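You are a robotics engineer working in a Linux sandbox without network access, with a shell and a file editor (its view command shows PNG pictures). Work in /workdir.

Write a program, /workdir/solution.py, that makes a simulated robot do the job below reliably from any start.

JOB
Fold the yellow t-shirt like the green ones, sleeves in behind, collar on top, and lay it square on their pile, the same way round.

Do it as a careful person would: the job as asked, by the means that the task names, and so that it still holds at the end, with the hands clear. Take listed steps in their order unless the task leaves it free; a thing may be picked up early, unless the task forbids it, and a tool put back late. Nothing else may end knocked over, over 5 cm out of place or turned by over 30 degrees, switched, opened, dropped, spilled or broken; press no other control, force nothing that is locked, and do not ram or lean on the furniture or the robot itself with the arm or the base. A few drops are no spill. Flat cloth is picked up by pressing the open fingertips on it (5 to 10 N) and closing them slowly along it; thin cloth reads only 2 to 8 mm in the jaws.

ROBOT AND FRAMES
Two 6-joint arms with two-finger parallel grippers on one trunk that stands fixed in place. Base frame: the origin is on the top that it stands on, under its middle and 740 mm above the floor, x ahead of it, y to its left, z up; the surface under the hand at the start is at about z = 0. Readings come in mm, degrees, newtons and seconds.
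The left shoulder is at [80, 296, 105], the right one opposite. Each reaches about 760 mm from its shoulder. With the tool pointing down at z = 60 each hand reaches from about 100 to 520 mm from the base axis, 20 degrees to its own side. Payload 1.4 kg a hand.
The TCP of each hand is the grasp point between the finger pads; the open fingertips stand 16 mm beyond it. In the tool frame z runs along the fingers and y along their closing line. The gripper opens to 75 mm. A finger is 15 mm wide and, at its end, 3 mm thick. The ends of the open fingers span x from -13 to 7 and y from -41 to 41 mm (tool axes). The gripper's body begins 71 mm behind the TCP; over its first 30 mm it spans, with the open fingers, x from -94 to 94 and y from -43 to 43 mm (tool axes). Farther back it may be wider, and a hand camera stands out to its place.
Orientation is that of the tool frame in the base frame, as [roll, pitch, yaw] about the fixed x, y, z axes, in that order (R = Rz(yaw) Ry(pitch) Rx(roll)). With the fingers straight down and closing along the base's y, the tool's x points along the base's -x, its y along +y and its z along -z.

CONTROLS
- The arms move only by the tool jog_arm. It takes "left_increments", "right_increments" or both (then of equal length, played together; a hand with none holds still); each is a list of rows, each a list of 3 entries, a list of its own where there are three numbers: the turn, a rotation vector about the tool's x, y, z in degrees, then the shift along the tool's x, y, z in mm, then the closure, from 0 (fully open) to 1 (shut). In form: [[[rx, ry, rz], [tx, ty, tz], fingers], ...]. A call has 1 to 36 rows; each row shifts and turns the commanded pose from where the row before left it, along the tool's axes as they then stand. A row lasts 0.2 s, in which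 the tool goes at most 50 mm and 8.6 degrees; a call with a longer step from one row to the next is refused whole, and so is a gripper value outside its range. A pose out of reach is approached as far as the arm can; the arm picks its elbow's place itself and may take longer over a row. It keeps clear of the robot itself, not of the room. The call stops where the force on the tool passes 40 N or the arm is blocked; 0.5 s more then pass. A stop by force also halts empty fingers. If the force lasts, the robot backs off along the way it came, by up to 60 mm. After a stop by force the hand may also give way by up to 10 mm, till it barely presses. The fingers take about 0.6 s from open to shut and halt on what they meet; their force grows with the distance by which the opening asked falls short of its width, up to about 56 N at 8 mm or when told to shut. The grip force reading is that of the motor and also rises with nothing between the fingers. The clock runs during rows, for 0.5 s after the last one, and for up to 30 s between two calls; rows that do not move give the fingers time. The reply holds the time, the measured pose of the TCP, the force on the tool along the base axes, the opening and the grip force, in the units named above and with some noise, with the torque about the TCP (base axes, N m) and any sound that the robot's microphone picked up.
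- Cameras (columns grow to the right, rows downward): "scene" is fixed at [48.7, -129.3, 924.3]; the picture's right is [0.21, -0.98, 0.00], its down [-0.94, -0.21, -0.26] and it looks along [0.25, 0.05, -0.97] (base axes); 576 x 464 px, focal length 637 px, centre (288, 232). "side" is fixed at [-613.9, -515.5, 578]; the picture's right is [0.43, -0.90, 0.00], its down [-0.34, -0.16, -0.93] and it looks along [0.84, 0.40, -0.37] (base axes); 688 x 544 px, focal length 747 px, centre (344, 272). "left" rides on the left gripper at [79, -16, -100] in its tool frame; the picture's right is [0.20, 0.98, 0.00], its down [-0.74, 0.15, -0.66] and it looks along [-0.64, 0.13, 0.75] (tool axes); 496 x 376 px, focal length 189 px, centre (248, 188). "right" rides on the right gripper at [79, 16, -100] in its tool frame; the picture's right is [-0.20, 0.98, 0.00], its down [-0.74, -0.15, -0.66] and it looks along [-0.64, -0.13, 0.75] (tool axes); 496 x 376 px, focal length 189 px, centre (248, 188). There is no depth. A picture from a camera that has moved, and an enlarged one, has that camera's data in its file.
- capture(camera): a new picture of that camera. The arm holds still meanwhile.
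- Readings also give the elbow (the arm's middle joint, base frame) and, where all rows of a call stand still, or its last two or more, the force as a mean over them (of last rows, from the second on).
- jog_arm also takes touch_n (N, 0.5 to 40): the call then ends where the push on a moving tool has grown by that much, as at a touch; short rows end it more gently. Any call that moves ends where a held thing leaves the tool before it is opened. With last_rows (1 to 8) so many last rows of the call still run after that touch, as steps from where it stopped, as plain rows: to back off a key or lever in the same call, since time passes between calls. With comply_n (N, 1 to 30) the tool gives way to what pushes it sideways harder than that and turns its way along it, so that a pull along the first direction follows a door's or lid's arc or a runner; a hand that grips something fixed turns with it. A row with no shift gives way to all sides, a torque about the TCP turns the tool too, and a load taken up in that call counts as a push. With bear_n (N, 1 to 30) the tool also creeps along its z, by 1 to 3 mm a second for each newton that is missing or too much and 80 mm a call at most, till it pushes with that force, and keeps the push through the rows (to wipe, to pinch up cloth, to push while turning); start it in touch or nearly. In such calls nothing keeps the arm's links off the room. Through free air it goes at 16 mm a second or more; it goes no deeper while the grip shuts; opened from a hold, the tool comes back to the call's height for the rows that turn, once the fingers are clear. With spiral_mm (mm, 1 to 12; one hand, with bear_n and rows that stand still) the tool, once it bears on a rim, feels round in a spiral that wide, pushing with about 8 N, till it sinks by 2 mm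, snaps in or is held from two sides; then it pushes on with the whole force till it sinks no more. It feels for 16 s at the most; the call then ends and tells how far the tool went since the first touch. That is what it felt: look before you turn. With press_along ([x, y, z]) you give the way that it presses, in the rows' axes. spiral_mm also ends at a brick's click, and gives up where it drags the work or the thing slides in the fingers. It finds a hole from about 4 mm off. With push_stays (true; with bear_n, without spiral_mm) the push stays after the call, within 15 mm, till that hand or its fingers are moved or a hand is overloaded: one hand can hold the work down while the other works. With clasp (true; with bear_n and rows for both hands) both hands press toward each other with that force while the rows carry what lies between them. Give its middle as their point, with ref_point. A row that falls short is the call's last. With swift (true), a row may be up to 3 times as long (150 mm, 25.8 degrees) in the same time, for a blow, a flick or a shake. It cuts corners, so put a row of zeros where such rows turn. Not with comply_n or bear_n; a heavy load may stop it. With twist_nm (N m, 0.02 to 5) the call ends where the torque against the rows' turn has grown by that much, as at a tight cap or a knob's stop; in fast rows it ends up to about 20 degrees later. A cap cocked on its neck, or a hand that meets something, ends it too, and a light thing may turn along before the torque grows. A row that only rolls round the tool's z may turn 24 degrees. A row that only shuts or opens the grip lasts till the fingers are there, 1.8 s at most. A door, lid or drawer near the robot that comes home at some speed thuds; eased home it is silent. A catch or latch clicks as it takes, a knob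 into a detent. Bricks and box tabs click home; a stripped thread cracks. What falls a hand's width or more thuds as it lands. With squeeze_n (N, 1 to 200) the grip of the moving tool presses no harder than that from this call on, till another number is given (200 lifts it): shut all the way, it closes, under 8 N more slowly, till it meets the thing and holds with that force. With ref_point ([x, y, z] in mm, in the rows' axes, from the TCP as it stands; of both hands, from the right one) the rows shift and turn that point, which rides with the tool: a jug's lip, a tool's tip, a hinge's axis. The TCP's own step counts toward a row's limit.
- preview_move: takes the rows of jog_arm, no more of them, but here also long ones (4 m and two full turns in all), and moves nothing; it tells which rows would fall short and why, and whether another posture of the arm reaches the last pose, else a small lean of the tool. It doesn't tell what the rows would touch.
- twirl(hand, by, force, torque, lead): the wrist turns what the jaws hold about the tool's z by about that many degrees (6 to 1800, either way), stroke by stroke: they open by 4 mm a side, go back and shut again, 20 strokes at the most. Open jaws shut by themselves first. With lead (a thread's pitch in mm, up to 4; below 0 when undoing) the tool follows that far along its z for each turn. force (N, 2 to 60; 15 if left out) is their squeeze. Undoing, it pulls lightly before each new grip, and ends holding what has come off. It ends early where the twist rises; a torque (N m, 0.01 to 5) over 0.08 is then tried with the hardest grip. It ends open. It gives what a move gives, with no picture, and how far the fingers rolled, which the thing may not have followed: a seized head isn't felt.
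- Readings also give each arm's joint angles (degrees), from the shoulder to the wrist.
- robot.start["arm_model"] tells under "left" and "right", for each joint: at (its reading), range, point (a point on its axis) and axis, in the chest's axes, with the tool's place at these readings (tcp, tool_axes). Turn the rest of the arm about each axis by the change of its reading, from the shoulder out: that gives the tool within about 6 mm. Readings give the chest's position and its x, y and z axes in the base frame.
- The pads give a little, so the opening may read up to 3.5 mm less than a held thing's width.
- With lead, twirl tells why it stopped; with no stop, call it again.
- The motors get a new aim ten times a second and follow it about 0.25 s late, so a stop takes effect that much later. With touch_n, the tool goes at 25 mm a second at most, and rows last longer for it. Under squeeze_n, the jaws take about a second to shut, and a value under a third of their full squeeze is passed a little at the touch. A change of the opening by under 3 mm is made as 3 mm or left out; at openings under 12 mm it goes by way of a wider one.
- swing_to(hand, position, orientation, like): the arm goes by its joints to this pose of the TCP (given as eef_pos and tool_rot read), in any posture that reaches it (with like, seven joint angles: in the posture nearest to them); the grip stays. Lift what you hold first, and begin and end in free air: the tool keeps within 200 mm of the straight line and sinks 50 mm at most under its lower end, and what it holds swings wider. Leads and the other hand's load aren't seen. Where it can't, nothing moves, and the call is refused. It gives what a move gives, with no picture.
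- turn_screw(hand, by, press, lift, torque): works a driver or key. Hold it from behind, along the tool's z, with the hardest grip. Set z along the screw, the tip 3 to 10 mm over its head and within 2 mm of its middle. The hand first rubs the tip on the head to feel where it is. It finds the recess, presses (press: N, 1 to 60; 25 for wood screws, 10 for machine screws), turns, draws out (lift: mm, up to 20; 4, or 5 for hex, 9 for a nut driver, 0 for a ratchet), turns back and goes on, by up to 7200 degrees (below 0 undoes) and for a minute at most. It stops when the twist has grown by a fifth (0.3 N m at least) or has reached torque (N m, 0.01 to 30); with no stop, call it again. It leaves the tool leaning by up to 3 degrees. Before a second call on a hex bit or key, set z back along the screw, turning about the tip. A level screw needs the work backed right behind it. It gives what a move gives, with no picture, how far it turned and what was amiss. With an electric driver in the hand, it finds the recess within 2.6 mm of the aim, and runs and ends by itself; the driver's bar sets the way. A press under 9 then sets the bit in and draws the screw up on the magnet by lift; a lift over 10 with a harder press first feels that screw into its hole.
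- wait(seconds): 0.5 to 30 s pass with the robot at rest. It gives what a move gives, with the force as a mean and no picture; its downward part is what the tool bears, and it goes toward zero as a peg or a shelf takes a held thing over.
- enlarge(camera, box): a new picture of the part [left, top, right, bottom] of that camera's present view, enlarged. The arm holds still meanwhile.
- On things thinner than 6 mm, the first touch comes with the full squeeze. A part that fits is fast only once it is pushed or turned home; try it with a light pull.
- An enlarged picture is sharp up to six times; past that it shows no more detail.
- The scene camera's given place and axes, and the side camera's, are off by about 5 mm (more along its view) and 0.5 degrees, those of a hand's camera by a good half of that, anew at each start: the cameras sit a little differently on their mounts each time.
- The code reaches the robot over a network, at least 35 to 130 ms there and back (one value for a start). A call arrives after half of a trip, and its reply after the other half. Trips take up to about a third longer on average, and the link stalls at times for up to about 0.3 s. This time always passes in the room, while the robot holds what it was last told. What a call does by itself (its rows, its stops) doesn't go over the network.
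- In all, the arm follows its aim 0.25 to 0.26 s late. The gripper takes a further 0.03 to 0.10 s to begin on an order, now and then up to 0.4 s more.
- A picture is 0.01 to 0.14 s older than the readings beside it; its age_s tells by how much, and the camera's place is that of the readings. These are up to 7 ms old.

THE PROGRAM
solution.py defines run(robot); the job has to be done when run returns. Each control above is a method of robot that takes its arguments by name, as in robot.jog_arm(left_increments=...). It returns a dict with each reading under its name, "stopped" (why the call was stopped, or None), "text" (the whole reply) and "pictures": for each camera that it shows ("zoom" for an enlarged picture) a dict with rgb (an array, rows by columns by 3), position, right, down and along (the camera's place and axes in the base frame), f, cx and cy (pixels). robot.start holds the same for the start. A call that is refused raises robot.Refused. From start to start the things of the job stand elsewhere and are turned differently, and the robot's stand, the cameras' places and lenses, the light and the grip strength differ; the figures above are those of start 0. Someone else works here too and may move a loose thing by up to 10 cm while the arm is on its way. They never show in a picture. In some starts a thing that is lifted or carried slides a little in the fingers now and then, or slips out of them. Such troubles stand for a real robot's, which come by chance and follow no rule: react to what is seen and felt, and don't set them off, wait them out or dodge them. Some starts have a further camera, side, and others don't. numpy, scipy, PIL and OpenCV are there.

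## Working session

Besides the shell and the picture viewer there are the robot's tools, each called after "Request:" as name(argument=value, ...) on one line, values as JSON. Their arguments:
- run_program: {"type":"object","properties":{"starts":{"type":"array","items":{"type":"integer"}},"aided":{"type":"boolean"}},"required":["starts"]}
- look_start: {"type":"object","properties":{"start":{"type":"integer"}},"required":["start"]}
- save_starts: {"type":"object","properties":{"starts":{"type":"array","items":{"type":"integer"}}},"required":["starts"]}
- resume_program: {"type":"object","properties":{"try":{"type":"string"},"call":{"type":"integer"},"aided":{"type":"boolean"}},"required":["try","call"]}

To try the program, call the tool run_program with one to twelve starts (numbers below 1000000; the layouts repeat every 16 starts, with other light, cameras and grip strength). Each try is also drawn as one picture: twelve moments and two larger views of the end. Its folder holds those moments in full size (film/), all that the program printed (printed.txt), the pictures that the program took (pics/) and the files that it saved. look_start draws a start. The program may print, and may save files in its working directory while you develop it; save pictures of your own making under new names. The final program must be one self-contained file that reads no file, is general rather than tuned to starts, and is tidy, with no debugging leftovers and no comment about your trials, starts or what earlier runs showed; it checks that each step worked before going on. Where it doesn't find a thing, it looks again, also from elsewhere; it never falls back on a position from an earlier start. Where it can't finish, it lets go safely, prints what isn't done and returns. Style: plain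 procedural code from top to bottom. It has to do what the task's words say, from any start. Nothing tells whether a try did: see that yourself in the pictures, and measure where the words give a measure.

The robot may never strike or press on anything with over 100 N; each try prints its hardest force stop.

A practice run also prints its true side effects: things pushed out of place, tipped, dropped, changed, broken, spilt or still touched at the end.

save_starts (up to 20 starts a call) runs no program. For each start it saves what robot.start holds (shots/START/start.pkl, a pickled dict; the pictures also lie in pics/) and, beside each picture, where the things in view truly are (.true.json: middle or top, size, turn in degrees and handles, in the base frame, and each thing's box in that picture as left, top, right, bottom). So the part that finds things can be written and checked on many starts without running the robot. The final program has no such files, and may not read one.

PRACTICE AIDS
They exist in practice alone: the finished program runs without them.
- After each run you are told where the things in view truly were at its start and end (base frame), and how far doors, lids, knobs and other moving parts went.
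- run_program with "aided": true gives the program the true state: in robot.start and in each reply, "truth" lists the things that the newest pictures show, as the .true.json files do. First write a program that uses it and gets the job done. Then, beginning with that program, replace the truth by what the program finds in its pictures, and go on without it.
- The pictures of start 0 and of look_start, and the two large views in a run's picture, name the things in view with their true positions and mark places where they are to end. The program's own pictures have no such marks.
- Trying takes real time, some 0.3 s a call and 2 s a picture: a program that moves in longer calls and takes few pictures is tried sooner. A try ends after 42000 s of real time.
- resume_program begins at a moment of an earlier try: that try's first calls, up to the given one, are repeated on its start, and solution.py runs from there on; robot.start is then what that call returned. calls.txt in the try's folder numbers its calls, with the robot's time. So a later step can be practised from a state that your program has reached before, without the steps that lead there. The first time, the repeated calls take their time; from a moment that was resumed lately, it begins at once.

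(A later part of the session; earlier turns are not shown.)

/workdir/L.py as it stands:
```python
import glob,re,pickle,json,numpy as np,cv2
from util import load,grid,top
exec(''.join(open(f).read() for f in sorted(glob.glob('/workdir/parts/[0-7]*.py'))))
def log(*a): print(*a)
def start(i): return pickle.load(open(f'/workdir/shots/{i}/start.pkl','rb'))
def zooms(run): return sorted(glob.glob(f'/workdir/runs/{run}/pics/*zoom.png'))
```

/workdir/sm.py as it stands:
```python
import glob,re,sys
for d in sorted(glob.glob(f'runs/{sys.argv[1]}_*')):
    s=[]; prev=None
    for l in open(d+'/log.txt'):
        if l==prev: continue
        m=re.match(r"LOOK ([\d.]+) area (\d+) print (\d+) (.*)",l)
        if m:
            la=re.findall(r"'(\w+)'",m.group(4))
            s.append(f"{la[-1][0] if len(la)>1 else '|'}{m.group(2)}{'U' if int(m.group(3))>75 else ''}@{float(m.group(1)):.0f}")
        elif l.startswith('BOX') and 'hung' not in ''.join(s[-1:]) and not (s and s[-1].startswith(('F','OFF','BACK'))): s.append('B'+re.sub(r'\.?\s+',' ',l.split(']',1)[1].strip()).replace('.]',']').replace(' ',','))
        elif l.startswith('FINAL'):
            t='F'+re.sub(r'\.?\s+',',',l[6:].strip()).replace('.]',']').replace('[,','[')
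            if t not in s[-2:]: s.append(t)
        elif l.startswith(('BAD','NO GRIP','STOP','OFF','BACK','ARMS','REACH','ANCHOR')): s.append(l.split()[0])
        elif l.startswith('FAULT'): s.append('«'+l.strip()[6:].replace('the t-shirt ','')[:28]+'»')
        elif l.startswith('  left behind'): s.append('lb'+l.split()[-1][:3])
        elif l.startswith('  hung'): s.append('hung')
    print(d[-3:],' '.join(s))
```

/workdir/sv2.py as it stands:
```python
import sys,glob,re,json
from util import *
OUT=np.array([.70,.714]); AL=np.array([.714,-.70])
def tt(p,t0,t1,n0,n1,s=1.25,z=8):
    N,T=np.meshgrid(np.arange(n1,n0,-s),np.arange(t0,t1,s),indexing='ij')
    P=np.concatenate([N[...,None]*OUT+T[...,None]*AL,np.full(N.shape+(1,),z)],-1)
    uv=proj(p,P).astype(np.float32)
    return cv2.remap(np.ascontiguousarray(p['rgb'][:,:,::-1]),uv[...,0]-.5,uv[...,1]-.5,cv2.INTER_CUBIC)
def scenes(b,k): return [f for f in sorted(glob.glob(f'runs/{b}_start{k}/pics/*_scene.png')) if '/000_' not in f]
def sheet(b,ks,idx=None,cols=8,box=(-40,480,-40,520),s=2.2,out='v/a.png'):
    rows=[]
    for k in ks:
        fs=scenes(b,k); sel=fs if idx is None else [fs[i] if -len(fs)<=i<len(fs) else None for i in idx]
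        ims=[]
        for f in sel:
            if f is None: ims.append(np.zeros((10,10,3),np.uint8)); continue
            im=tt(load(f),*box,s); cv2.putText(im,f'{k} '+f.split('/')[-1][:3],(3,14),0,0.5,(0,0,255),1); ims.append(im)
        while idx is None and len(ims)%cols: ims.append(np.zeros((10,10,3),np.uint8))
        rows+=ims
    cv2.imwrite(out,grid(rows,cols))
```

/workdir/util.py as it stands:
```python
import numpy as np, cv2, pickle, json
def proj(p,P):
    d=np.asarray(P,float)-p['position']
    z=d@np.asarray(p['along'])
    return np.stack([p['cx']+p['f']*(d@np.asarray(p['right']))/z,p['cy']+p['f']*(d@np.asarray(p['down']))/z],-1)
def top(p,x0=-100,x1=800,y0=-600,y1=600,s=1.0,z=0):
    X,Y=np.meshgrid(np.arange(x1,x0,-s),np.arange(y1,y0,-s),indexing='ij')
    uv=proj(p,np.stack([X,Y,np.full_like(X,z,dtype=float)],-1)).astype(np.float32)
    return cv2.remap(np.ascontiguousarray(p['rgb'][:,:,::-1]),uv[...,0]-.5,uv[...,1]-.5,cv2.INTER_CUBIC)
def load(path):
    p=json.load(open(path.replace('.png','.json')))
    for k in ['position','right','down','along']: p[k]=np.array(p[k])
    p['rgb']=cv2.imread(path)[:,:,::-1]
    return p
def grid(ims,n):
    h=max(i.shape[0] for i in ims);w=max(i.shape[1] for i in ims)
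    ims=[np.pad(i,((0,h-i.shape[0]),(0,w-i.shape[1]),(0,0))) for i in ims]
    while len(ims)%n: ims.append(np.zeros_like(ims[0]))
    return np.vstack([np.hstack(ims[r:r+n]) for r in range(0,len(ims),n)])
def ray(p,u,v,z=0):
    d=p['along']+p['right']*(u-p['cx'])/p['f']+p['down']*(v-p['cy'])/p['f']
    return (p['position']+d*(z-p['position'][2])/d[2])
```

Request:
run_program(starts=[128,129,130,131,132,133,134,136,137,140,142,143], aided=true)

```text
start 128: the program ran to its end; ended at 214 s after 132 calls; force stops 0; side effects: none; picture: runs/044_start128/film.png
truly, at the start (base frame, mm): yellow stamped t-shirt middle [228.0, -173.0, 30.0], its own corners (two of the hem, then the upper outer ends) [[195.0, -189.0, 2.0], [161.0, -141.0, 2.0], [174.0, -181.0, 23.0], [252.0, -148.0, 2.0]], the middle of its top edge [207.0, -104.0, 2.0], 21% lying open; folded green t-shirt middle [449.0, -400.0, 31.0], turned -61.0 degrees; folded green t-shirt middle [455.0, -392.0, 10.0], turned -63.0 degrees
truly, at the end (base frame, mm): yellow stamped t-shirt middle [446.0, -418.0, 55.0], its own corners (two of the hem, then the upper outer ends) [[473.0, -324.0, 55.0], [555.0, -440.0, 57.0], [464.0, -426.0, 46.0], [421.0, -358.0, 52.0]], the middle of its top edge [537.0, -366.0, 43.0], 28% lying open; folded green t-shirt middle [449.0, -400.0, 31.0], turned -61.0 degrees; folded green t-shirt middle [455.0, -392.0, 10.0], turned -63.0 degrees
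The t-shirt lies folded on the pile.

start 129: the program ran to its end; ended at 305 s after 143 calls; force stops 0; side effects: none; picture: runs/044_start129/film.png
truly, at the start (base frame, mm): yellow stamped t-shirt middle [228.0, -173.0, 30.0], its own corners (two of the hem, then the upper outer ends) [[195.0, -189.0, 2.0], [161.0, -141.0, 2.0], [174.0, -181.0, 23.0], [252.0, -148.0, 2.0]], the middle of its top edge [207.0, -104.0, 2.0], 21% lying open; folded green t-shirt middle [397.0, -492.0, 31.0], turned -24.0 degrees; folded green t-shirt middle [397.0, -480.0, 10.0], turned -27.0 degrees
truly, at the end (base frame, mm): yellow stamped t-shirt middle [281.0, 43.0, 9.0], its own corners (two of the hem, then the upper outer ends) [[360.0, -198.0, 7.0], [342.0, 42.0, 2.0], [112.0, 73.0, 18.0], [486.0, 98.0, 6.0]], the middle of its top edge [256.0, 208.0, 2.0], 56% lying open; folded green t-shirt middle [397.0, -492.0, 31.0], turned -24.0 degrees; folded green t-shirt middle [397.0, -480.0, 10.0], turned -27.0 degrees
Not done: time cap

start 130: the program ran to its end; ended at 198 s after 117 calls; force stops 0; side effects: none; picture: runs/044_start130/film.png
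truly, at the start (base frame, mm): yellow stamped t-shirt middle [228.0, -173.0, 30.0], its own corners (two of the hem, then the upper outer ends) [[195.0, -189.0, 2.0], [161.0, -141.0, 2.0], [174.0, -181.0, 23.0], [252.0, -148.0, 2.0]], the middle of its top edge [207.0, -104.0, 2.0], 21% lying open; folded green t-shirt middle [500.0, -366.0, 31.0], turned -57.0 degrees; folded green t-shirt middle [508.0, -360.0, 10.0], turned -60.0 degrees
truly, at the end (base frame, mm): yellow stamped t-shirt middle [499.0, -367.0, 57.0], its own corners (two of the hem, then the upper outer ends) [[545.0, -305.0, 51.0], [580.0, -363.0, 51.0], [539.0, -386.0, 52.0], [477.0, -286.0, 51.0]], the middle of its top edge [586.0, -292.0, 43.0], 30% lying open; folded green t-shirt middle [498.0, -360.0, 31.0], turned -56.0 degrees; folded green t-shirt middle [508.0, -359.0, 10.0], turned -59.0 degrees
The t-shirt lies folded on the pile.

start 131: the program ran to its end; ended at 309 s after 158 calls; force stops 0; side effects: none; picture: runs/044_start131/film.png
truly, at the start (base frame, mm): yellow stamped t-shirt middle [228.0, -173.0, 30.0], its own corners (two of the hem, then the upper outer ends) [[195.0, -189.0, 2.0], [161.0, -141.0, 2.0], [174.0, -181.0, 23.0], [252.0, -148.0, 2.0]], the middle of its top edge [207.0, -104.0, 2.0], 21% lying open; folded green t-shirt middle [450.0, -426.0, 31.0], turned -71.0 degrees; folded green t-shirt middle [453.0, -417.0, 10.0], turned -73.0 degrees
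truly, at the end (base frame, mm): yellow stamped t-shirt middle [304.0, 27.0, 9.0], its own corners (two of the hem, then the upper outer ends) [[536.0, 48.0, 9.0], [367.0, 253.0, 2.0], [96.0, 114.0, 11.0], [383.0, -190.0, 23.0]], the middle of its top edge [204.0, -37.0, 2.0], 74% lying open; folded green t-shirt middle [450.0, -426.0, 31.0], turned -71.0 degrees; folded green t-shirt middle [453.0, -417.0, 10.0], turned -73.0 degrees
Not done: time cap

start 132: the program ran to its end; ended at 302 s after 188 calls; force stops 0; side effects: none; picture: runs/044_start132/film.png
truly, at the start (base frame, mm): yellow stamped t-shirt middle [228.0, -173.0, 30.0], its own corners (two of the hem, then the upper outer ends) [[195.0, -189.0, 2.0], [161.0, -141.0, 2.0], [174.0, -181.0, 23.0], [252.0, -148.0, 2.0]], the middle of its top edge [207.0, -104.0, 2.0], 21% lying open; folded green t-shirt middle [472.0, -367.0, 31.0], turned -62.0 degrees; folded green t-shirt middle [478.0, -359.0, 10.0], turned -64.0 degrees
truly, at the end (base frame, mm): yellow stamped t-shirt middle [297.0, 17.0, 13.0], its own corners (two of the hem, then the upper outer ends) [[472.0, 119.0, 3.0], [350.0, 171.0, 9.0], [194.0, 37.0, 38.0], [361.0, -147.0, 1.0]], the middle of its top edge [211.0, -93.0, 2.0], 56% lying open; folded green t-shirt middle [471.0, -359.0, 31.0], turned -57.0 degrees; folded green t-shirt middle [478.0, -358.0, 10.0], turned -63.0 degrees
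Not done: time cap

start 133: the program ran to its end; ended at 192 s after 114 calls; force stops 1, the hardest at 40 N; side effects: none; picture: runs/044_start133/film.png
truly, at the start (base frame, mm): yellow stamped t-shirt middle [228.0, -173.0, 30.0], its own corners (two of the hem, then the upper outer ends) [[195.0, -189.0, 2.0], [161.0, -141.0, 2.0], [174.0, -181.0, 23.0], [252.0, -148.0, 2.0]], the middle of its top edge [207.0, -104.0, 2.0], 21% lying open; folded green t-shirt middle [474.0, -321.0, 31.0], turned -73.0 degrees; folded green t-shirt middle [477.0, -312.0, 10.0], turned -76.0 degrees
truly, at the end (base frame, mm): yellow stamped t-shirt middle [461.0, -324.0, 58.0], its own corners (two of the hem, then the upper outer ends) [[542.0, -273.0, 54.0], [554.0, -373.0, 54.0], [471.0, -323.0, 46.0], [459.0, -319.0, 53.0]], the middle of its top edge [562.0, -281.0, 43.0], 29% lying open; folded green t-shirt middle [474.0, -321.0, 31.0], turned -73.0 degrees; folded green t-shirt middle [477.0, -312.0, 10.0], turned -76.0 degrees
The t-shirt lies folded on the pile.

start 134: the program ran to its end; ended at 308 s after 144 calls; force stops 0; side effects: none; picture: runs/044_start134/film.png
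truly, at the start (base frame, mm): yellow stamped t-shirt middle [228.0, -173.0, 30.0], its own corners (two of the hem, then the upper outer ends) [[195.0, -189.0, 2.0], [161.0, -141.0, 2.0], [174.0, -181.0, 23.0], [252.0, -148.0, 2.0]], the middle of its top edge [207.0, -104.0, 2.0], 21% lying open; folded green t-shirt middle [525.0, -378.0, 31.0], turned -11.0 degrees; folded green t-shirt middle [524.0, -370.0, 10.0], turned -14.0 degrees
truly, at the end (base frame, mm): yellow stamped t-shirt middle [333.0, 53.0, 9.0], its own corners (two of the hem, then the upper outer ends) [[329.0, 218.0, 6.0], [124.0, 27.0, 5.0], [297.0, -169.0, 1.0], [447.0, 99.0, 28.0]], the middle of its top edge [482.0, -26.0, 2.0], 66% lying open; folded green t-shirt middle [525.0, -378.0, 31.0], turned -11.0 degrees; folded green t-shirt middle [524.0, -370.0, 10.0], turned -14.0 degrees
Not done: time cap

start 136: the program ran to its end; ended at 306 s after 160 calls; force stops 0; side effects: none; picture: runs/044_start136/film.png
truly, at the start (base frame, mm): yellow stamped t-shirt middle [228.0, -173.0, 30.0], its own corners (two of the hem, then the upper outer ends) [[195.0, -189.0, 2.0], [161.0, -141.0, 2.0], [174.0, -181.0, 23.0], [252.0, -148.0, 2.0]], the middle of its top edge [207.0, -104.0, 2.0], 21% lying open; folded green t-shirt middle [475.0, -325.0, 31.0], turned -52.0 degrees; folded green t-shirt middle [485.0, -320.0, 10.0], turned -54.0 degrees
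truly, at the end (base frame, mm): yellow stamped t-shirt middle [340.0, -7.0, 8.0], its own corners (two of the hem, then the upper outer ends) [[488.0, 182.0, 19.0], [531.0, 53.0, 26.0], [291.0, -153.0, 18.0], [249.0, -71.0, 28.0]], the middle of its top edge [189.0, -126.0, 2.0], 52% lying open; folded green t-shirt middle [475.0, -325.0, 31.0], turned -52.0 degrees; folded green t-shirt middle [485.0, -320.0, 10.0], turned -54.0 degrees
Not done: time cap

start 137: the program ran to its end; ended at 194 s after 114 calls; force stops 0; side effects: none; picture: runs/044_start137/film.png
truly, at the start (base frame, mm): yellow stamped t-shirt middle [228.0, -173.0, 30.0], its own corners (two of the hem, then the upper outer ends) [[195.0, -189.0, 2.0], [161.0, -141.0, 2.0], [174.0, -181.0, 23.0], [252.0, -148.0, 2.0]], the middle of its top edge [207.0, -104.0, 2.0], 21% lying open; folded green t-shirt middle [524.0, -372.0, 31.0], turned -68.0 degrees; folded green t-shirt middle [528.0, -362.0, 10.0], turned -71.0 degrees
truly, at the end (base frame, mm): yellow stamped t-shirt middle [518.0, -380.0, 55.0], its own corners (two of the hem, then the upper outer ends) [[592.0, -315.0, 51.0], [606.0, -423.0, 52.0], [501.0, -417.0, 46.0], [499.0, -300.0, 52.0]], the middle of its top edge [627.0, -345.0, 43.0], 28% lying open; folded green t-shirt middle [524.0, -367.0, 31.0], turned -65.0 degrees
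The t-shirt lies folded on the pile.

start 140: the program ran to its end; ended at 192 s after 113 calls; force stops 0; side effects: none; picture: runs/044_start140/film.png
truly, at the start (base frame, mm): yellow stamped t-shirt middle [228.0, -173.0, 30.0], its own corners (two of the hem, then the upper outer ends) [[195.0, -189.0, 2.0], [161.0, -141.0, 2.0], [174.0, -181.0, 23.0], [252.0, -148.0, 2.0]], the middle of its top edge [207.0, -104.0, 2.0], 21% lying open; folded green t-shirt middle [493.0, -341.0, 31.0], turned -45.0 degrees; folded green t-shirt middle [498.0, -332.0, 10.0], turned -48.0 degrees
truly, at the end (base frame, mm): yellow stamped t-shirt middle [481.0, -356.0, 56.0], its own corners (two of the hem, then the upper outer ends) [[493.0, -271.0, 52.0], [544.0, -315.0, 49.0], [567.0, -421.0, 13.0], [475.0, -357.0, 46.0]], the middle of its top edge [551.0, -266.0, 60.0], 29% lying open; folded green t-shirt middle [493.0, -341.0, 31.0], turned -45.0 degrees; folded green t-shirt middle [498.0, -332.0, 10.0], turned -48.0 degrees
The t-shirt lies folded on the pile.

start 142: the program ran to its end; ended at 208 s after 124 calls; force stops 0; side effects: none; picture: runs/044_start142/film.png
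truly, at the start (base frame, mm): yellow stamped t-shirt middle [228.0, -173.0, 30.0], its own corners (two of the hem, then the upper outer ends) [[195.0, -189.0, 2.0], [161.0, -141.0, 2.0], [174.0, -181.0, 23.0], [252.0, -148.0, 2.0]], the middle of its top edge [207.0, -104.0, 2.0], 21% lying open; folded green t-shirt middle [449.0, -374.0, 31.0], turned -75.0 degrees; folded green t-shirt middle [453.0, -366.0, 10.0], turned -77.0 degrees
truly, at the end (base frame, mm): yellow stamped t-shirt middle [447.0, -373.0, 55.0], its own corners (two of the hem, then the upper outer ends) [[510.0, -338.0, 57.0], [544.0, -391.0, 50.0], [460.0, -380.0, 46.0], [455.0, -319.0, 52.0]], the middle of its top edge [551.0, -340.0, 43.0], 28% lying open; folded green t-shirt middle [449.0, -374.0, 31.0], turned -75.0 degrees; folded green t-shirt middle [453.0, -366.0, 10.0], turned -77.0 degrees
The t-shirt lies folded on the pile.

start 143: the program ran to its end; ended at 171 s after 106 calls; force stops 0; side effects: none; picture: runs/044_start143/film.png
truly, at the start (base frame, mm): yellow stamped t-shirt middle [228.0, -173.0, 30.0], its own corners (two of the hem, then the upper outer ends) [[195.0, -189.0, 2.0], [161.0, -141.0, 2.0], [174.0, -181.0, 23.0], [252.0, -148.0, 2.0]], the middle of its top edge [207.0, -104.0, 2.0], 21% lying open; folded green t-shirt middle [479.0, -364.0, 31.0], turned -40.0 degrees; folded green t-shirt middle [482.0, -350.0, 10.0], turned -42.0 degrees
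truly, at the end (base frame, mm): yellow stamped t-shirt middle [470.0, -374.0, 56.0], its own corners (two of the hem, then the upper outer ends) [[489.0, -292.0, 61.0], [546.0, -344.0, 54.0], [534.0, -394.0, 56.0], [412.0, -356.0, 51.0]], the middle of its top edge [535.0, -299.0, 45.0], 28% lying open; folded green t-shirt middle [479.0, -364.0, 31.0], turned -40.0 degrees; folded green t-shirt middle [482.0, -350.0, 10.0], turned -42.0 degrees
The t-shirt lies folded on the pile.
```

```bash
cd /workdir; python sm.py 044; python tr.py '04[4]'; python tr2.py '04[4]'
```

```text
128 |30@2 d78@37 e78@55 e89@74 h134@95 B42,[217,191],0.99,9 lb-39 hung F[-3,-14],4,[213,200],green,6 «210.3 None»
129 |30@3 d77@36 e69@65 e94U@93 h88U@113 d65@146 e96@166 h138U@190 s98U@218 e77@252
130 |30@3 d89@45 h132@65 STOP B54,[225,198],0.98,14 lb-53 hung F[12,0],6,[231,205],green,3 «194.3 None»
131 |31@3 d67@47 e69@67 ARMS STOP ARMS STOP e69@102 d61U@185 e51@211 d54@258 d107@296
132 |31@2 d108@40 h136@60 B39,[231,194],0.98,14 lb-5. hung F[23,6],0,[251,212],green,0 «189.1 is not folded neatly t» |57@203 d65@243 e113U@274 e84U@302
133 |30@3 d109@34 h134@55 B59,[218,196],0.98,10 STOP lb-38 hung F[-3,9],1,[212,210],green,0 «188.2 None»
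134 |30@3 d103@33 h130@52 e119@74 h122@94 h124@114 e110@141 e112U@162 e94@187 h117@212 d111@242 h121U@262 s96U@284
136 |31@3 d78@36 e82U@61 STOP e50U@86 STOP d50U@100 STOP d49@173 NO NO NO d80U@216 e93@237 h132@257 STOP STOP STOP ARMS
137 |30@2 d101@38 h135@57 B45,[219,191],0.99,11 lb-31 hung F[17,-8],2,[213,199],green,18 OFF F[7,-6],-2,[216,193],green,9 «190.1 None»
140 |30@2 d78@43 h139@63 B35,[231,193],0.96,11 lb-32 hung F[-0,1],5,[233,202],green,0 «188.7 None»
142 |31@2 d67@43 e95@71 h137@91 B43,[222,187],0.98,8 lb-27 hung F[6,2],3,[212,197],green,7 «204.4 None»
143 |30@2 d98@32 h140@52 STOP B44,[221,197],0.99,8 lb-39 hung F[-0,0],4,[218,201],green,0 «167.4 None»
044_128 [ -3. -14.] 4 [213. 200.]  | crease [[-103, -116], [-115, 68]] collar [[109, -78], [92, 80]] neck [ 93. -13.] top 77 pile err [ 6. -8.] 0
044_130 [12.  0.] 6 [231. 205.]  | crease [[-97, -90], [-109, 85]] collar [[108, -92], [110, 72]] neck [111.   7.] top 85 pile err [  5. -17.] -5
044_132 [23.  6.] 0 [251. 212.]  | crease [[-123, -25], [-109, 105]] collar [[102, -76], [110, 90]] neck [115.  11.] top 87 pile err [3. 3.] -5
044_133 [-3.  9.] 1 [212. 210.]  | crease [[-100, -96], [-104, 99]] collar [[104, -71], [88, 92]] neck [96. 13.] top 85 pile err [ 3. -2.] -1
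044_137 [17. -8.] 2 [213. 199.]  | crease [[-92, -109], [-85, 81]] collar [[121, -85], [122, 79]] neck [117. -18.] top 76 pile err [13. -4.] -8
044_137 [ 7. -6.] -2 [216. 193.]  | crease [[-117, -91], [-89, 90]] collar [[69, -108], [107, 70]] neck [103. -24.] top 79 pile err [13. -4.] -8
044_140 [-0.  1.] 5 [233. 202.]  | crease [[-102, -100], [-121, 86]] collar [[103, -66], [71, 88]] neck [94. 12.] top 83 pile err [ 5. -3.] 1
044_142 [6. 2.] 3 [212. 197.]  | crease [[-95, -98], [-103, 92]] collar [[119, -61], [100, 92]] neck [107.   6.] top 76 pile err [ 7. -2.] 0
044_143 [-0.  0.] 4 [218. 201.]  | crease [[-101, -110], [-112, 86]] collar [[108, -65], [90, 86]] neck [86. -1.] top 83 pile err [-2. -5.] -1
044_128 fit [ 34. -14.   0.] corr [ 6. -8. -0.] crease [-109.  -24.] collar [101.   1.] neck [ 93. -13.] hands [array([50., 61.]), array([ 61., -81.])] [np.int64(90), np.int64(89)] moved [0. 0.] 0.0 lreach 741
044_130 fit [-4. -0. -4.] corr [  7. -11.  -4.] crease [-102.    2.] collar [111.  -2.] neck [112.  15.] hands [array([59., 61.]), array([ 66., -50.])] [np.int64(83), np.int64(90)] moved [2. 6.] 1.0 lreach 740
044_132 fit [13. -4.  0.] corr [ 6. 10.  0.] crease [-116.   37.] collar [108.  24.] neck [116.  29.] hands [array([53., 51.]), array([ 74., -59.])] [np.int64(102), np.int64(79)] moved [3. 8.] 5.0 lreach 739
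044_133 fit [ 3. -1. -1.] corr [ 3. -2. -1.] crease [-102.    1.] collar [96. 10.] neck [96. 13.] hands [array([62., 56.]), array([ 58., -72.])] [np.int64(91), np.int64(80)] moved [0. 0.] 0.0 lreach 714
044_137 fit [  0. -15.  -4.] corr [15.  2. -5.] crease [-85. -14.] collar [123.   8.] neck [120.  -7.] hands [array([67., 66.]), array([ 69., -67.])] [np.int64(93), np.int64(92)] moved [2. 5.] 3.0 lreach 771
044_140 fit [8. 5. 1.] corr [ 5. -3.  1.] crease [-111.   -7.] collar [87. 11.] neck [94. 12.] hands [array([58., 66.]), array([ 66., -52.])] [np.int64(67), np.int64(63)] moved [0. 0.] 0.0 lreach 699
044_142 fit [27. -8.  1.] corr [ 7. -2.  0.] crease [-99.  -3.] collar [110.  16.] neck [107.   6.] hands [array([52., 63.]), array([ 68., -65.])] [np.int64(106), np.int64(82)] moved [0. 0.] 0.0 lreach 734
044_143 fit [ 7. -8. -1.] corr [-2. -5. -1.] crease [-106.  -12.] collar [99. 11.] neck [86. -1.] hands [array([47., 71.]), array([ 46., -61.])] [np.int64(66), np.int64(63)] moved [0. 0.] 0.0 lreach 703
8 [  11.   -5.   -1.    6.   -2.   -1. -104.   -2.  104.   10.] [12.  6.  2.  4.  6.  2.  9. 17. 10.  7.]
[[-0.3 -0.2 -0.1  0.1]
 [-0.5  0.4 -0.6  0.1]
 [-0.7  0.1 -0.7  0.5]
 [ 0.6 -0.1  0.7 -0.2]
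 [-0.1  0.7  0.2  0.9]
 [-0.8  0.2 -0.7  0.5]]
```

```bash
cd /workdir; python pk.py 044 5 128 130 133 137 140 142 143; ls v
```

```text
a.png
b.png
```

View /workdir/v/a.png

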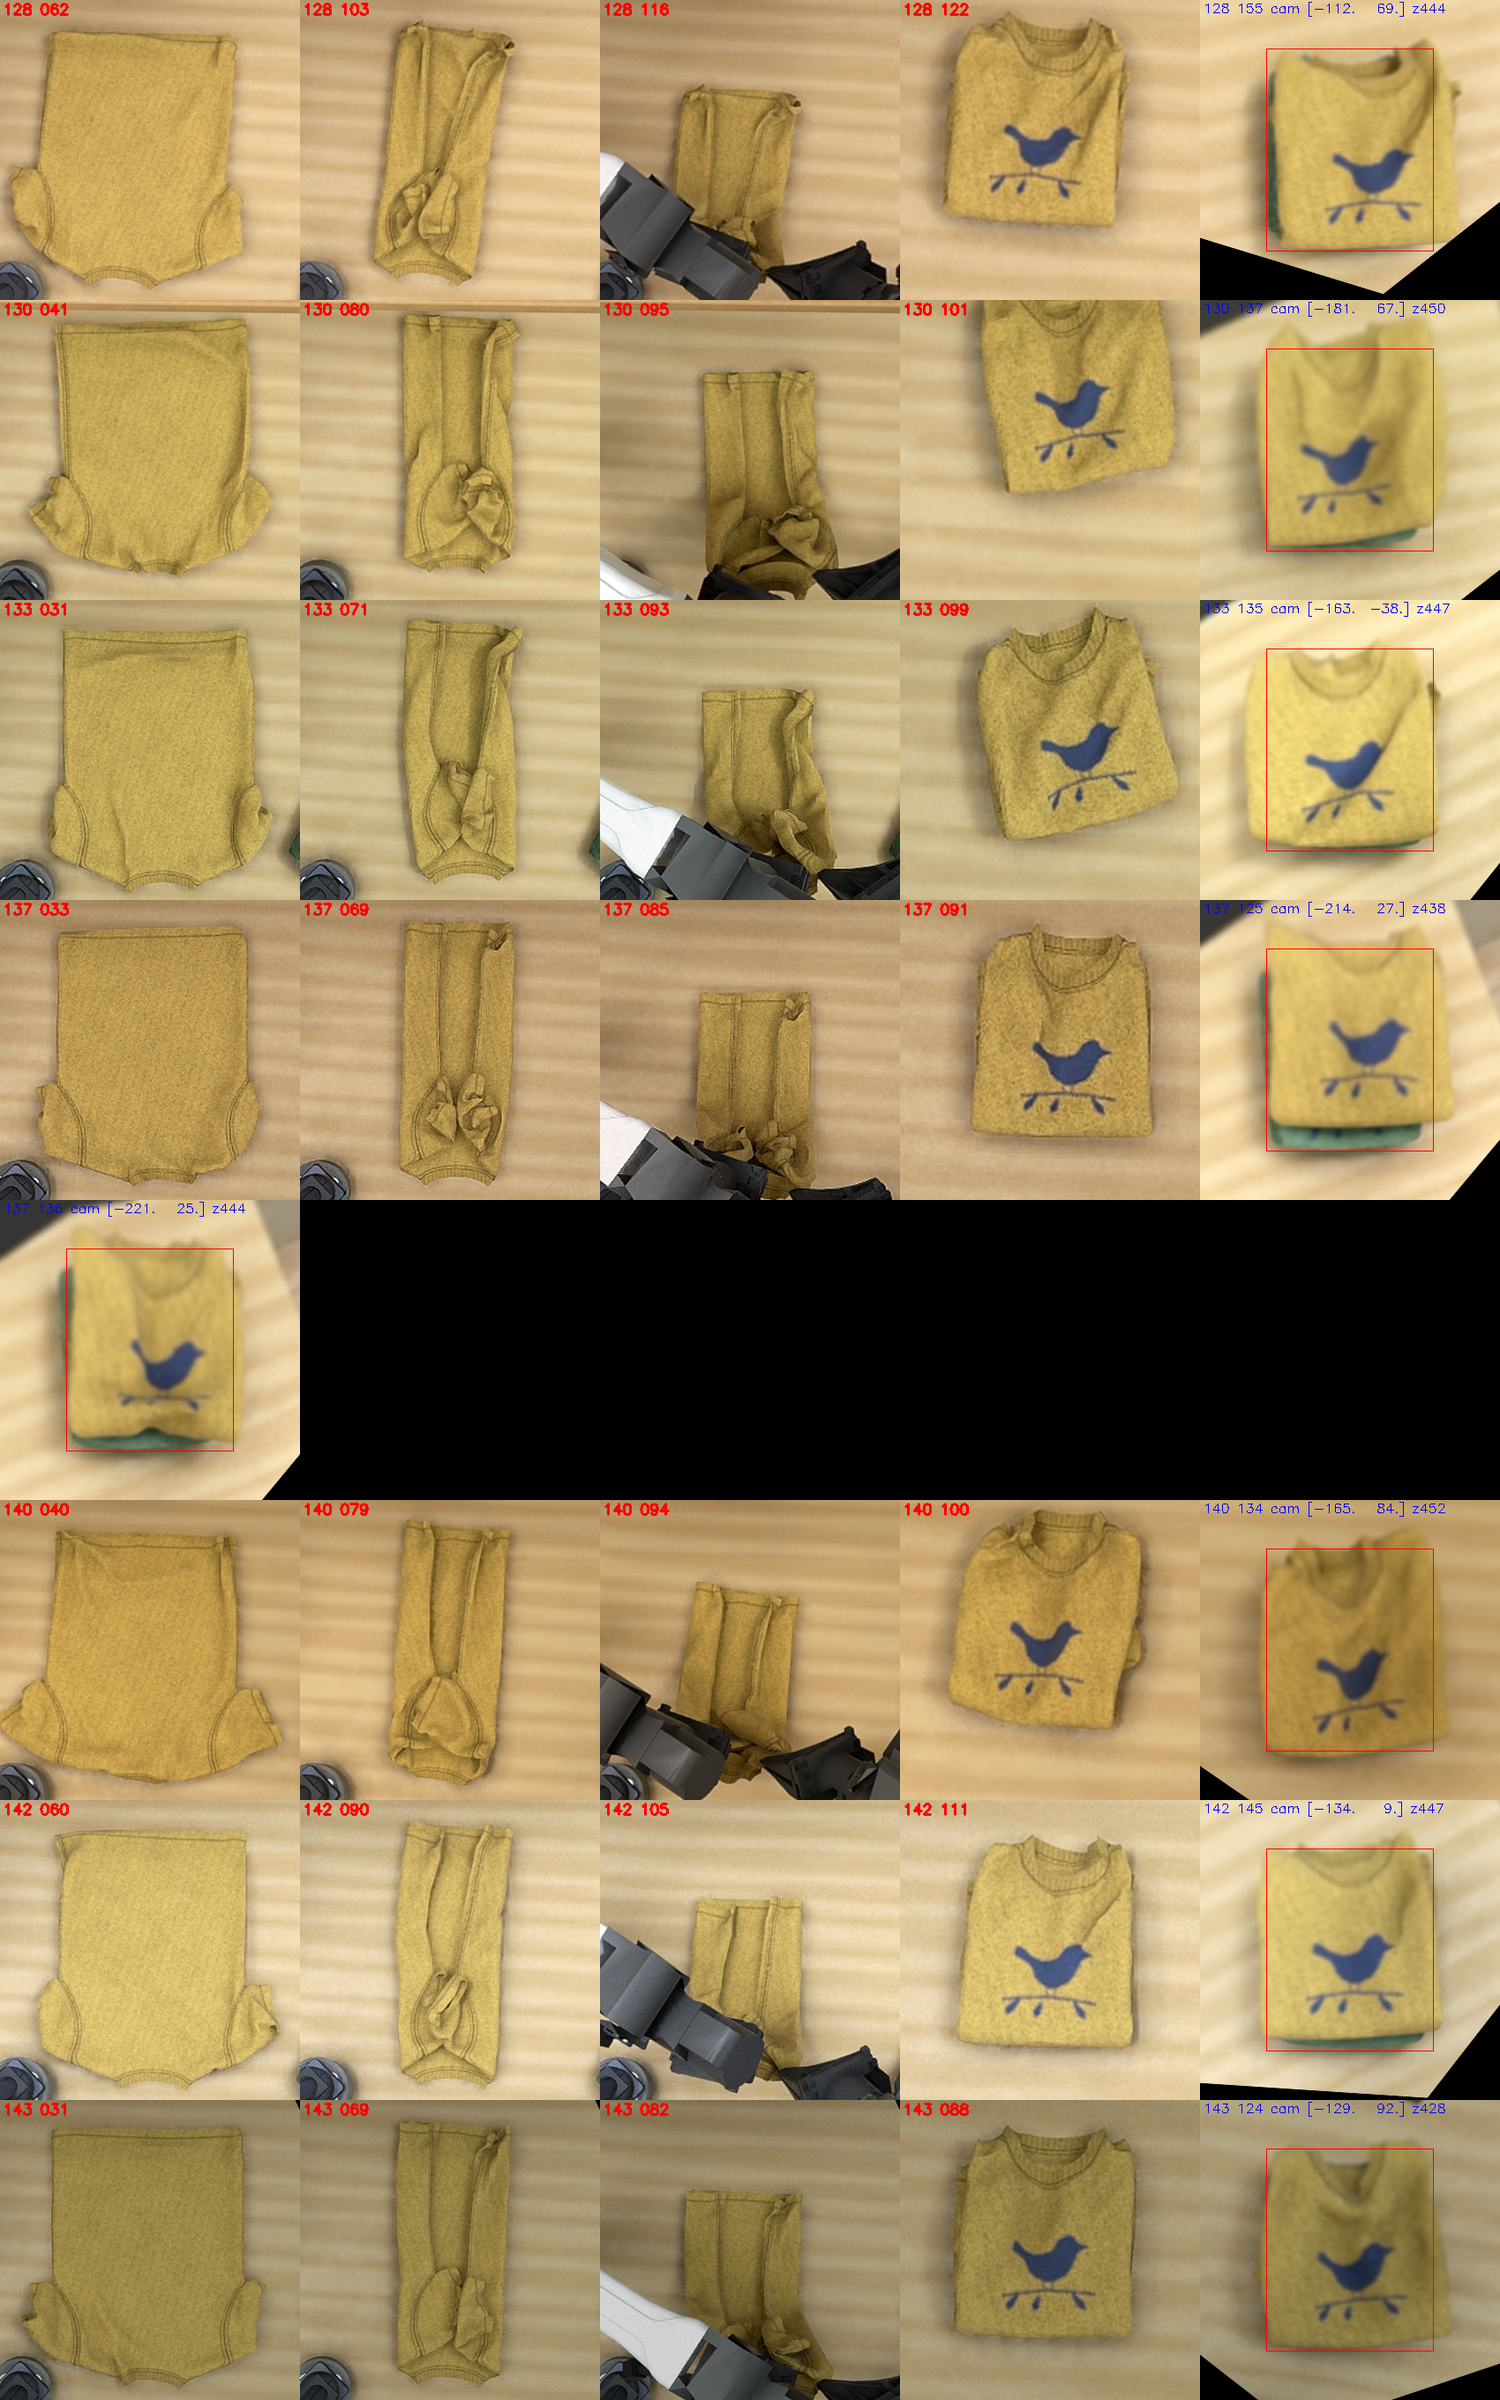

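```bash
cd /workdir; ls runs/044_start140/film runs/044_start140/pics | head -80 | tr '\n' ' '; cat fin.py; cat pk.py; cat sm.py
```

```text
runs/044_start140/film: 00_0s.png 01_15s.png 02_34s.png 03_48s.png 04_68s.png 05_75s.png 06_92s.png 07_102s.png 08_126s.png 09_145s.png 10_172s.png 11_192s.png  runs/044_start140/pics: 000_left.json 000_left.png 000_right.json 000_right.png 000_scene.json 000_scene.png 000_side.json 000_side.png 002_scene.json 002_scene.png 010_scene.json 010_scene.png 029_scene.json 029_scene.png 040_scene.json 040_scene.png 043_left.json 043_left.png 045_right.json 045_right.png 049_scene.json 049_scene.png 051_scene.json 051_scene.png 053_scene.json 053_scene.png 056_scene.json 056_scene.png 060_left.json 060_left.png 061_right.json 061_right.png 063_right.json 063_right.png 069_left.json 069_left.png 073_scene.json 073_scene.png 075_scene.json 075_scene.png 079_scene.json 079_scene.png 082_left.json 082_left.png 088_right.json 088_right.png 091_right.json 091_right.png 094_scene.json 094_scene.png 100_scene.json 100_scene.png 102_right.json 102_right.png 105_right.json 105_right.png 109_left.json 109_left.png 115_right.json 115_right.png 119_scene.json 119_scene.png 121_zoom.json 121_zoom.png 122_right.json from L import *
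from sv2 import tt
import sys
def log(*a): pass
def topview(f,size=330):
    p=load(f); s=shirt_in(p,PILE_TOP+16)
    if s is None: return cv2.resize(cv2.imread(f),(size,size))
    ax=unit(s['points'].mean(0)-s['print'].mean(0)) if len(s['print']) else toward(45)
    b=box_of(s,ax); st=np.linspace(-165,165,size); xy=b['middle']-st[:,None,None]*b['axis']-st[None,:,None]*left_of(b['axis'])
    return np.ascontiguousarray(sample(p,xy,PILE_TOP+10)[0][...,::-1].astype(np.uint8))
if __name__=='__main__':
    cols=int(sys.argv[2]); ims=[]; size=min(2000//cols,340)
    for a in sys.argv[3:]:
        if a.isdigit():
            while len(ims)%cols: ims.append(np.zeros((size,size,3),np.uint8))
            d=f'runs/{sys.argv[1]}_start{a}'; continue
        f=glob.glob(f"{d}/pics/{a[:3]}_{dict(s='scene',S='scene',W='scene',r='right',l='left',z='zoom',v='right')[a[3]]}.png")[0]
        im={'s':lambda: tt(load(f),50,380,70,400,330/size),'S':lambda: tt(load(f),-30,470,-20,480,500/size),'W':lambda: tt(load(f),-100,600,-130,570,700/size),'v':lambda: topview(f,size)}.get(a[3],lambda: cv2.resize(cv2.imread(f)[:300,80:420] if a[3] in 'rl' else cv2.imread(f),(size,size)))()
        cv2.putText(im,d.split('start')[1]+' '+a,(3,16),0,0.55,(0,0,255),2); ims.append(im[:size,:size])
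    cv2.imwrite('v/a.png',grid(ims,cols))
# pk.py BATCH starts: per attempt: flat, strip, lifted, pack, views on the pile
from ov import *
from sv2 import tt
import os
def events(d):
    T=[float(l.split()[1]) for l in open(d+'/calls.txt') if 'capture' in l or 'enlarge' in l]
    P=list(zip(T,[f for f in sorted(glob.glob(d+'/pics/*.png')) if '/000_' not in f]))
    def at(t,cam): return min((abs(a-t),f) for a,f in P if f.endswith(cam+'.png'))[1]
    L=open(d+'/log.txt').read().split('\n'); out=[]; x=None; seen=set(); onpile=False
    for i,l in enumerate(L):
        if l.startswith('LOOK'): look=float(l.split()[1]); onpile=False; first=True
        if l.startswith('STRIP'):
            if first: out.append(None); out.append(('S',at(look,'scene'))); first=False
            strip=float(l.split()[1])
        if l.startswith('  lifted'): out.append(('S',at(strip,'scene'))); out.append(('S',at(float(l.split()[1]),'scene')))
        if l.startswith('PILE'): x=[float(v) for v in l.split('[')[1].split(']')[0].split()]
        if l.startswith('  hung'): onpile=True
        if l.startswith('BACK'): onpile=None
        if l.startswith('BOX') and onpile is not None:
            t=float(l.split()[1])
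            if t in seen: continue
            seen.add(t); out.append(('v',at(t,'right'),x) if onpile else ('s',at(t,'scene')))
    return out
if __name__=='__main__':
    cols=int(sys.argv[2]); size=min(2000//cols,340); ims=[]
    for k in sys.argv[3:]:
        d=f'runs/{sys.argv[1]}_start{k}'
        for e in events(d):
            if e is None:
                while len(ims)%cols: ims.append(np.zeros((size,size,3),np.uint8))
                continue
            tag=os.path.basename(e[1])[:3]
            if e[0]=='v': im=overlay(d[5:],tag,e[2],size)
            else:
                im=tt(load(e[1]),50,380,70,400,330/size) if e[0]=='s' else tt(load(e[1]),-30,470,-20,480,500/size)
                cv2.putText(im,k+' '+tag,(3,16),0,0.55,(0,0,255),2)
            ims.append(im[:size,:size])
    cv2.imwrite('v/a.png',grid(ims,cols))
import glob,re,sys
for d in sorted(glob.glob(f'runs/{sys.argv[1]}_*')):
    s=[]; prev=None
    for l in open(d+'/log.txt'):
        if l==prev: continue
        m=re.match(r"LOOK ([\d.]+) area (\d+) print (\d+) (.*)",l)
        if m:
            la=re.findall(r"'(\w+)'",m.group(4))
            s.append(f"{la[-1][0] if len(la)>1 else '|'}{m.group(2)}{'U' if int(m.group(3))>75 else ''}@{float(m.group(1)):.0f}")
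        elif l.startswith('BOX') and 'hung' not in ''.join(s[-1:]) and not (s and s[-1].startswith(('F','OFF','BACK'))): s.append('B'+re.sub(r'\.?\s+',' ',l.split(']',1)[1].strip()).replace('.]',']').replace(' ',','))
        elif l.startswith('FINAL'):
            t='F'+re.sub(r'\.?\s+',',',l[6:].strip()).replace('.]',']').replace('[,','[')
            if t not in s[-2:]: s.append(t)
        elif l.startswith(('BAD','NO GRIP','STOP','OFF','BACK','ARMS','REACH','ANCHOR')): s.append(l.split()[0])
        elif l.startswith('FAULT'): s.append('«'+l.strip()[6:].replace('the t-shirt ','')[:28]+'»')
        elif l.startswith('  left behind'): s.append('lb'+l.split()[-1][:3])
        elif l.startswith('  hung'): s.append('hung')
    print(d[-3:],' '.join(s))
```

View /workdir/runs/044_start140/film.png

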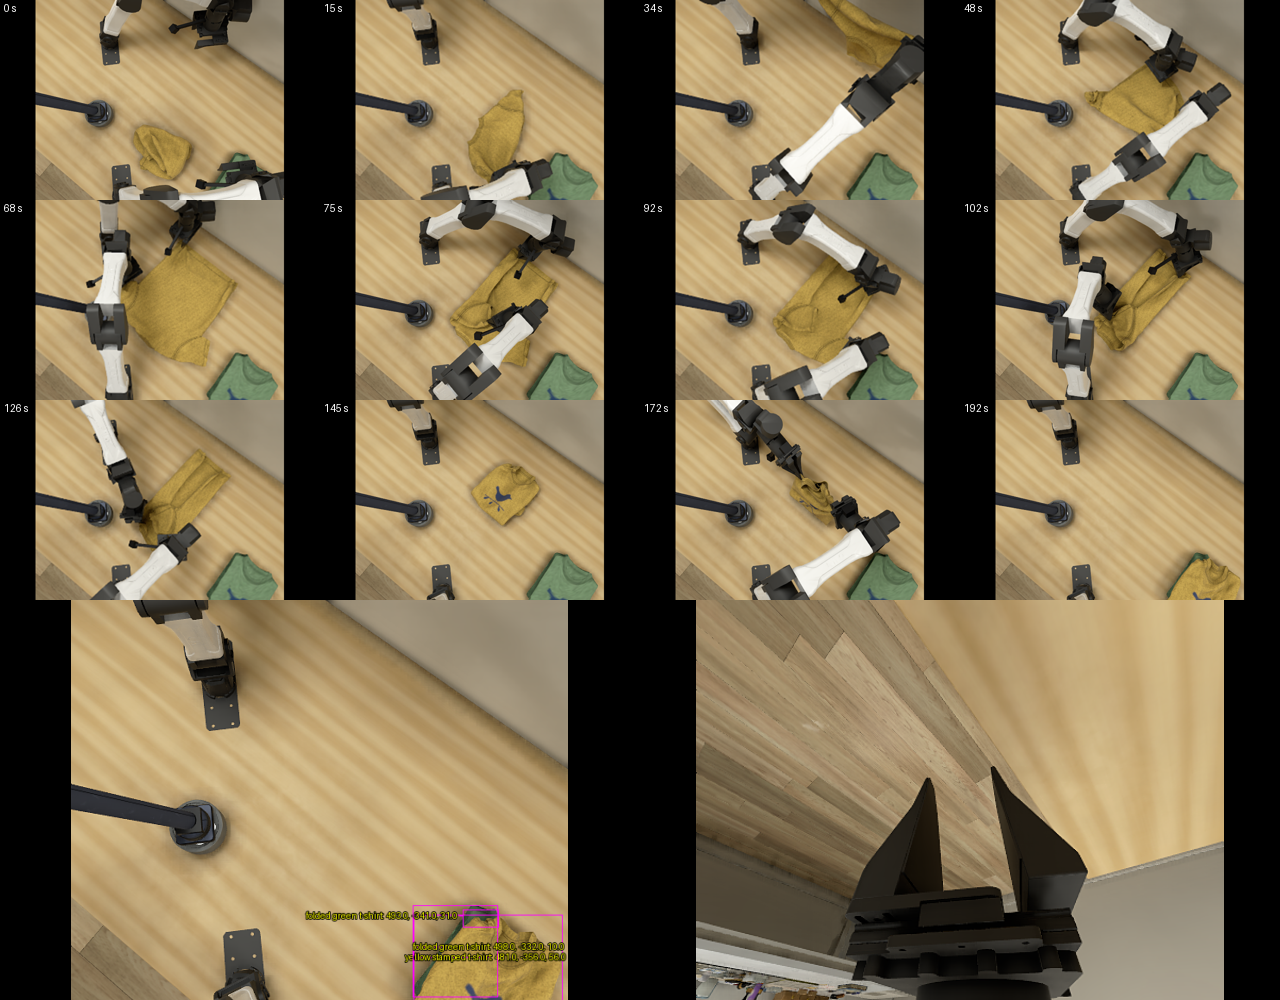

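```bash
cd /workdir; cat bs2.py; cat > lk.py <<'E'
# lk.py BATCH COLS starts: all scene pictures of the spreading phases
from L import *
from sv2 import tt
import sys,os,re
cols=int(sys.argv[2]); size=min(2000//cols,340); ims=[]
for k in sys.argv[3:]:
    k,*lim=k.split(':'); d=f'runs/{sys.argv[1]}_start{k}'
    T=[float(l.split()[1]) for l in open(d+'/calls.txt') if 'capture' in l or 'enlarge' in l]
    P=list(zip(T,[f for f in sorted(glob.glob(d+'/pics/*.png')) if '/000_' not in f]))
    L=open(d+'/log.txt').read().split('\n'); spans=[]; t0=0; tags={}
    for l in L:
        if l.startswith('LOOK'):
            t=float(l.split()[1]); tags[round(t)]=re.findall(r"'(\w+)'",l)[-1][0]
            if t0 is None: t0=t
        if l.startswith('STRIP') and t0 is not None: spans.append((t0-1,float(l.split()[1])+0.5)); t0=None
    if t0 is not None: spans.append((t0-1,1e9))
    while len(ims)%cols: ims.append(np.zeros((size,size,3),np.uint8))
    for t,f in P:
        if f.endswith('scene.png') and any(a<=t<=b for a,b in spans) and (not lim or float(lim[0])<=t<=float(lim[1])):
            im=tt(load(f),-100,600,-130,570,700/size)[:size,:size].copy()
            cv2.putText(im,f"{k} {os.path.basename(f)[:3]} {t:.0f}{tags.get(round(t),'')}",(3,16),0,0.5,(0,0,255),2); ims.append(im)
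cv2.imwrite('v/a.png',grid(ims,cols))
E
python lk.py 044 8 129 131 134 136 132:190:400
```

```text
from sv2 import *
import sys
def stages(d):
    k=d.split('start')[1]; b=d[5:8]
    calls=open(d+'/calls.txt').read()
    zs=sorted(glob.glob(d+'/pics/*_zoom.png')+glob.glob(d+'/pics/*_left.png'))
    return calls
if __name__=='__main__':
    for k in sys.argv[2:]:
        d=f'runs/{sys.argv[1]}_start{k}'
        print(k,' '.join(f.split('/')[-1][:-4].replace('_scene','s').replace('_right','r').replace('_left','l').replace('_zoom','z') for f in sorted(glob.glob(d+'/pics/*.png'))))
```

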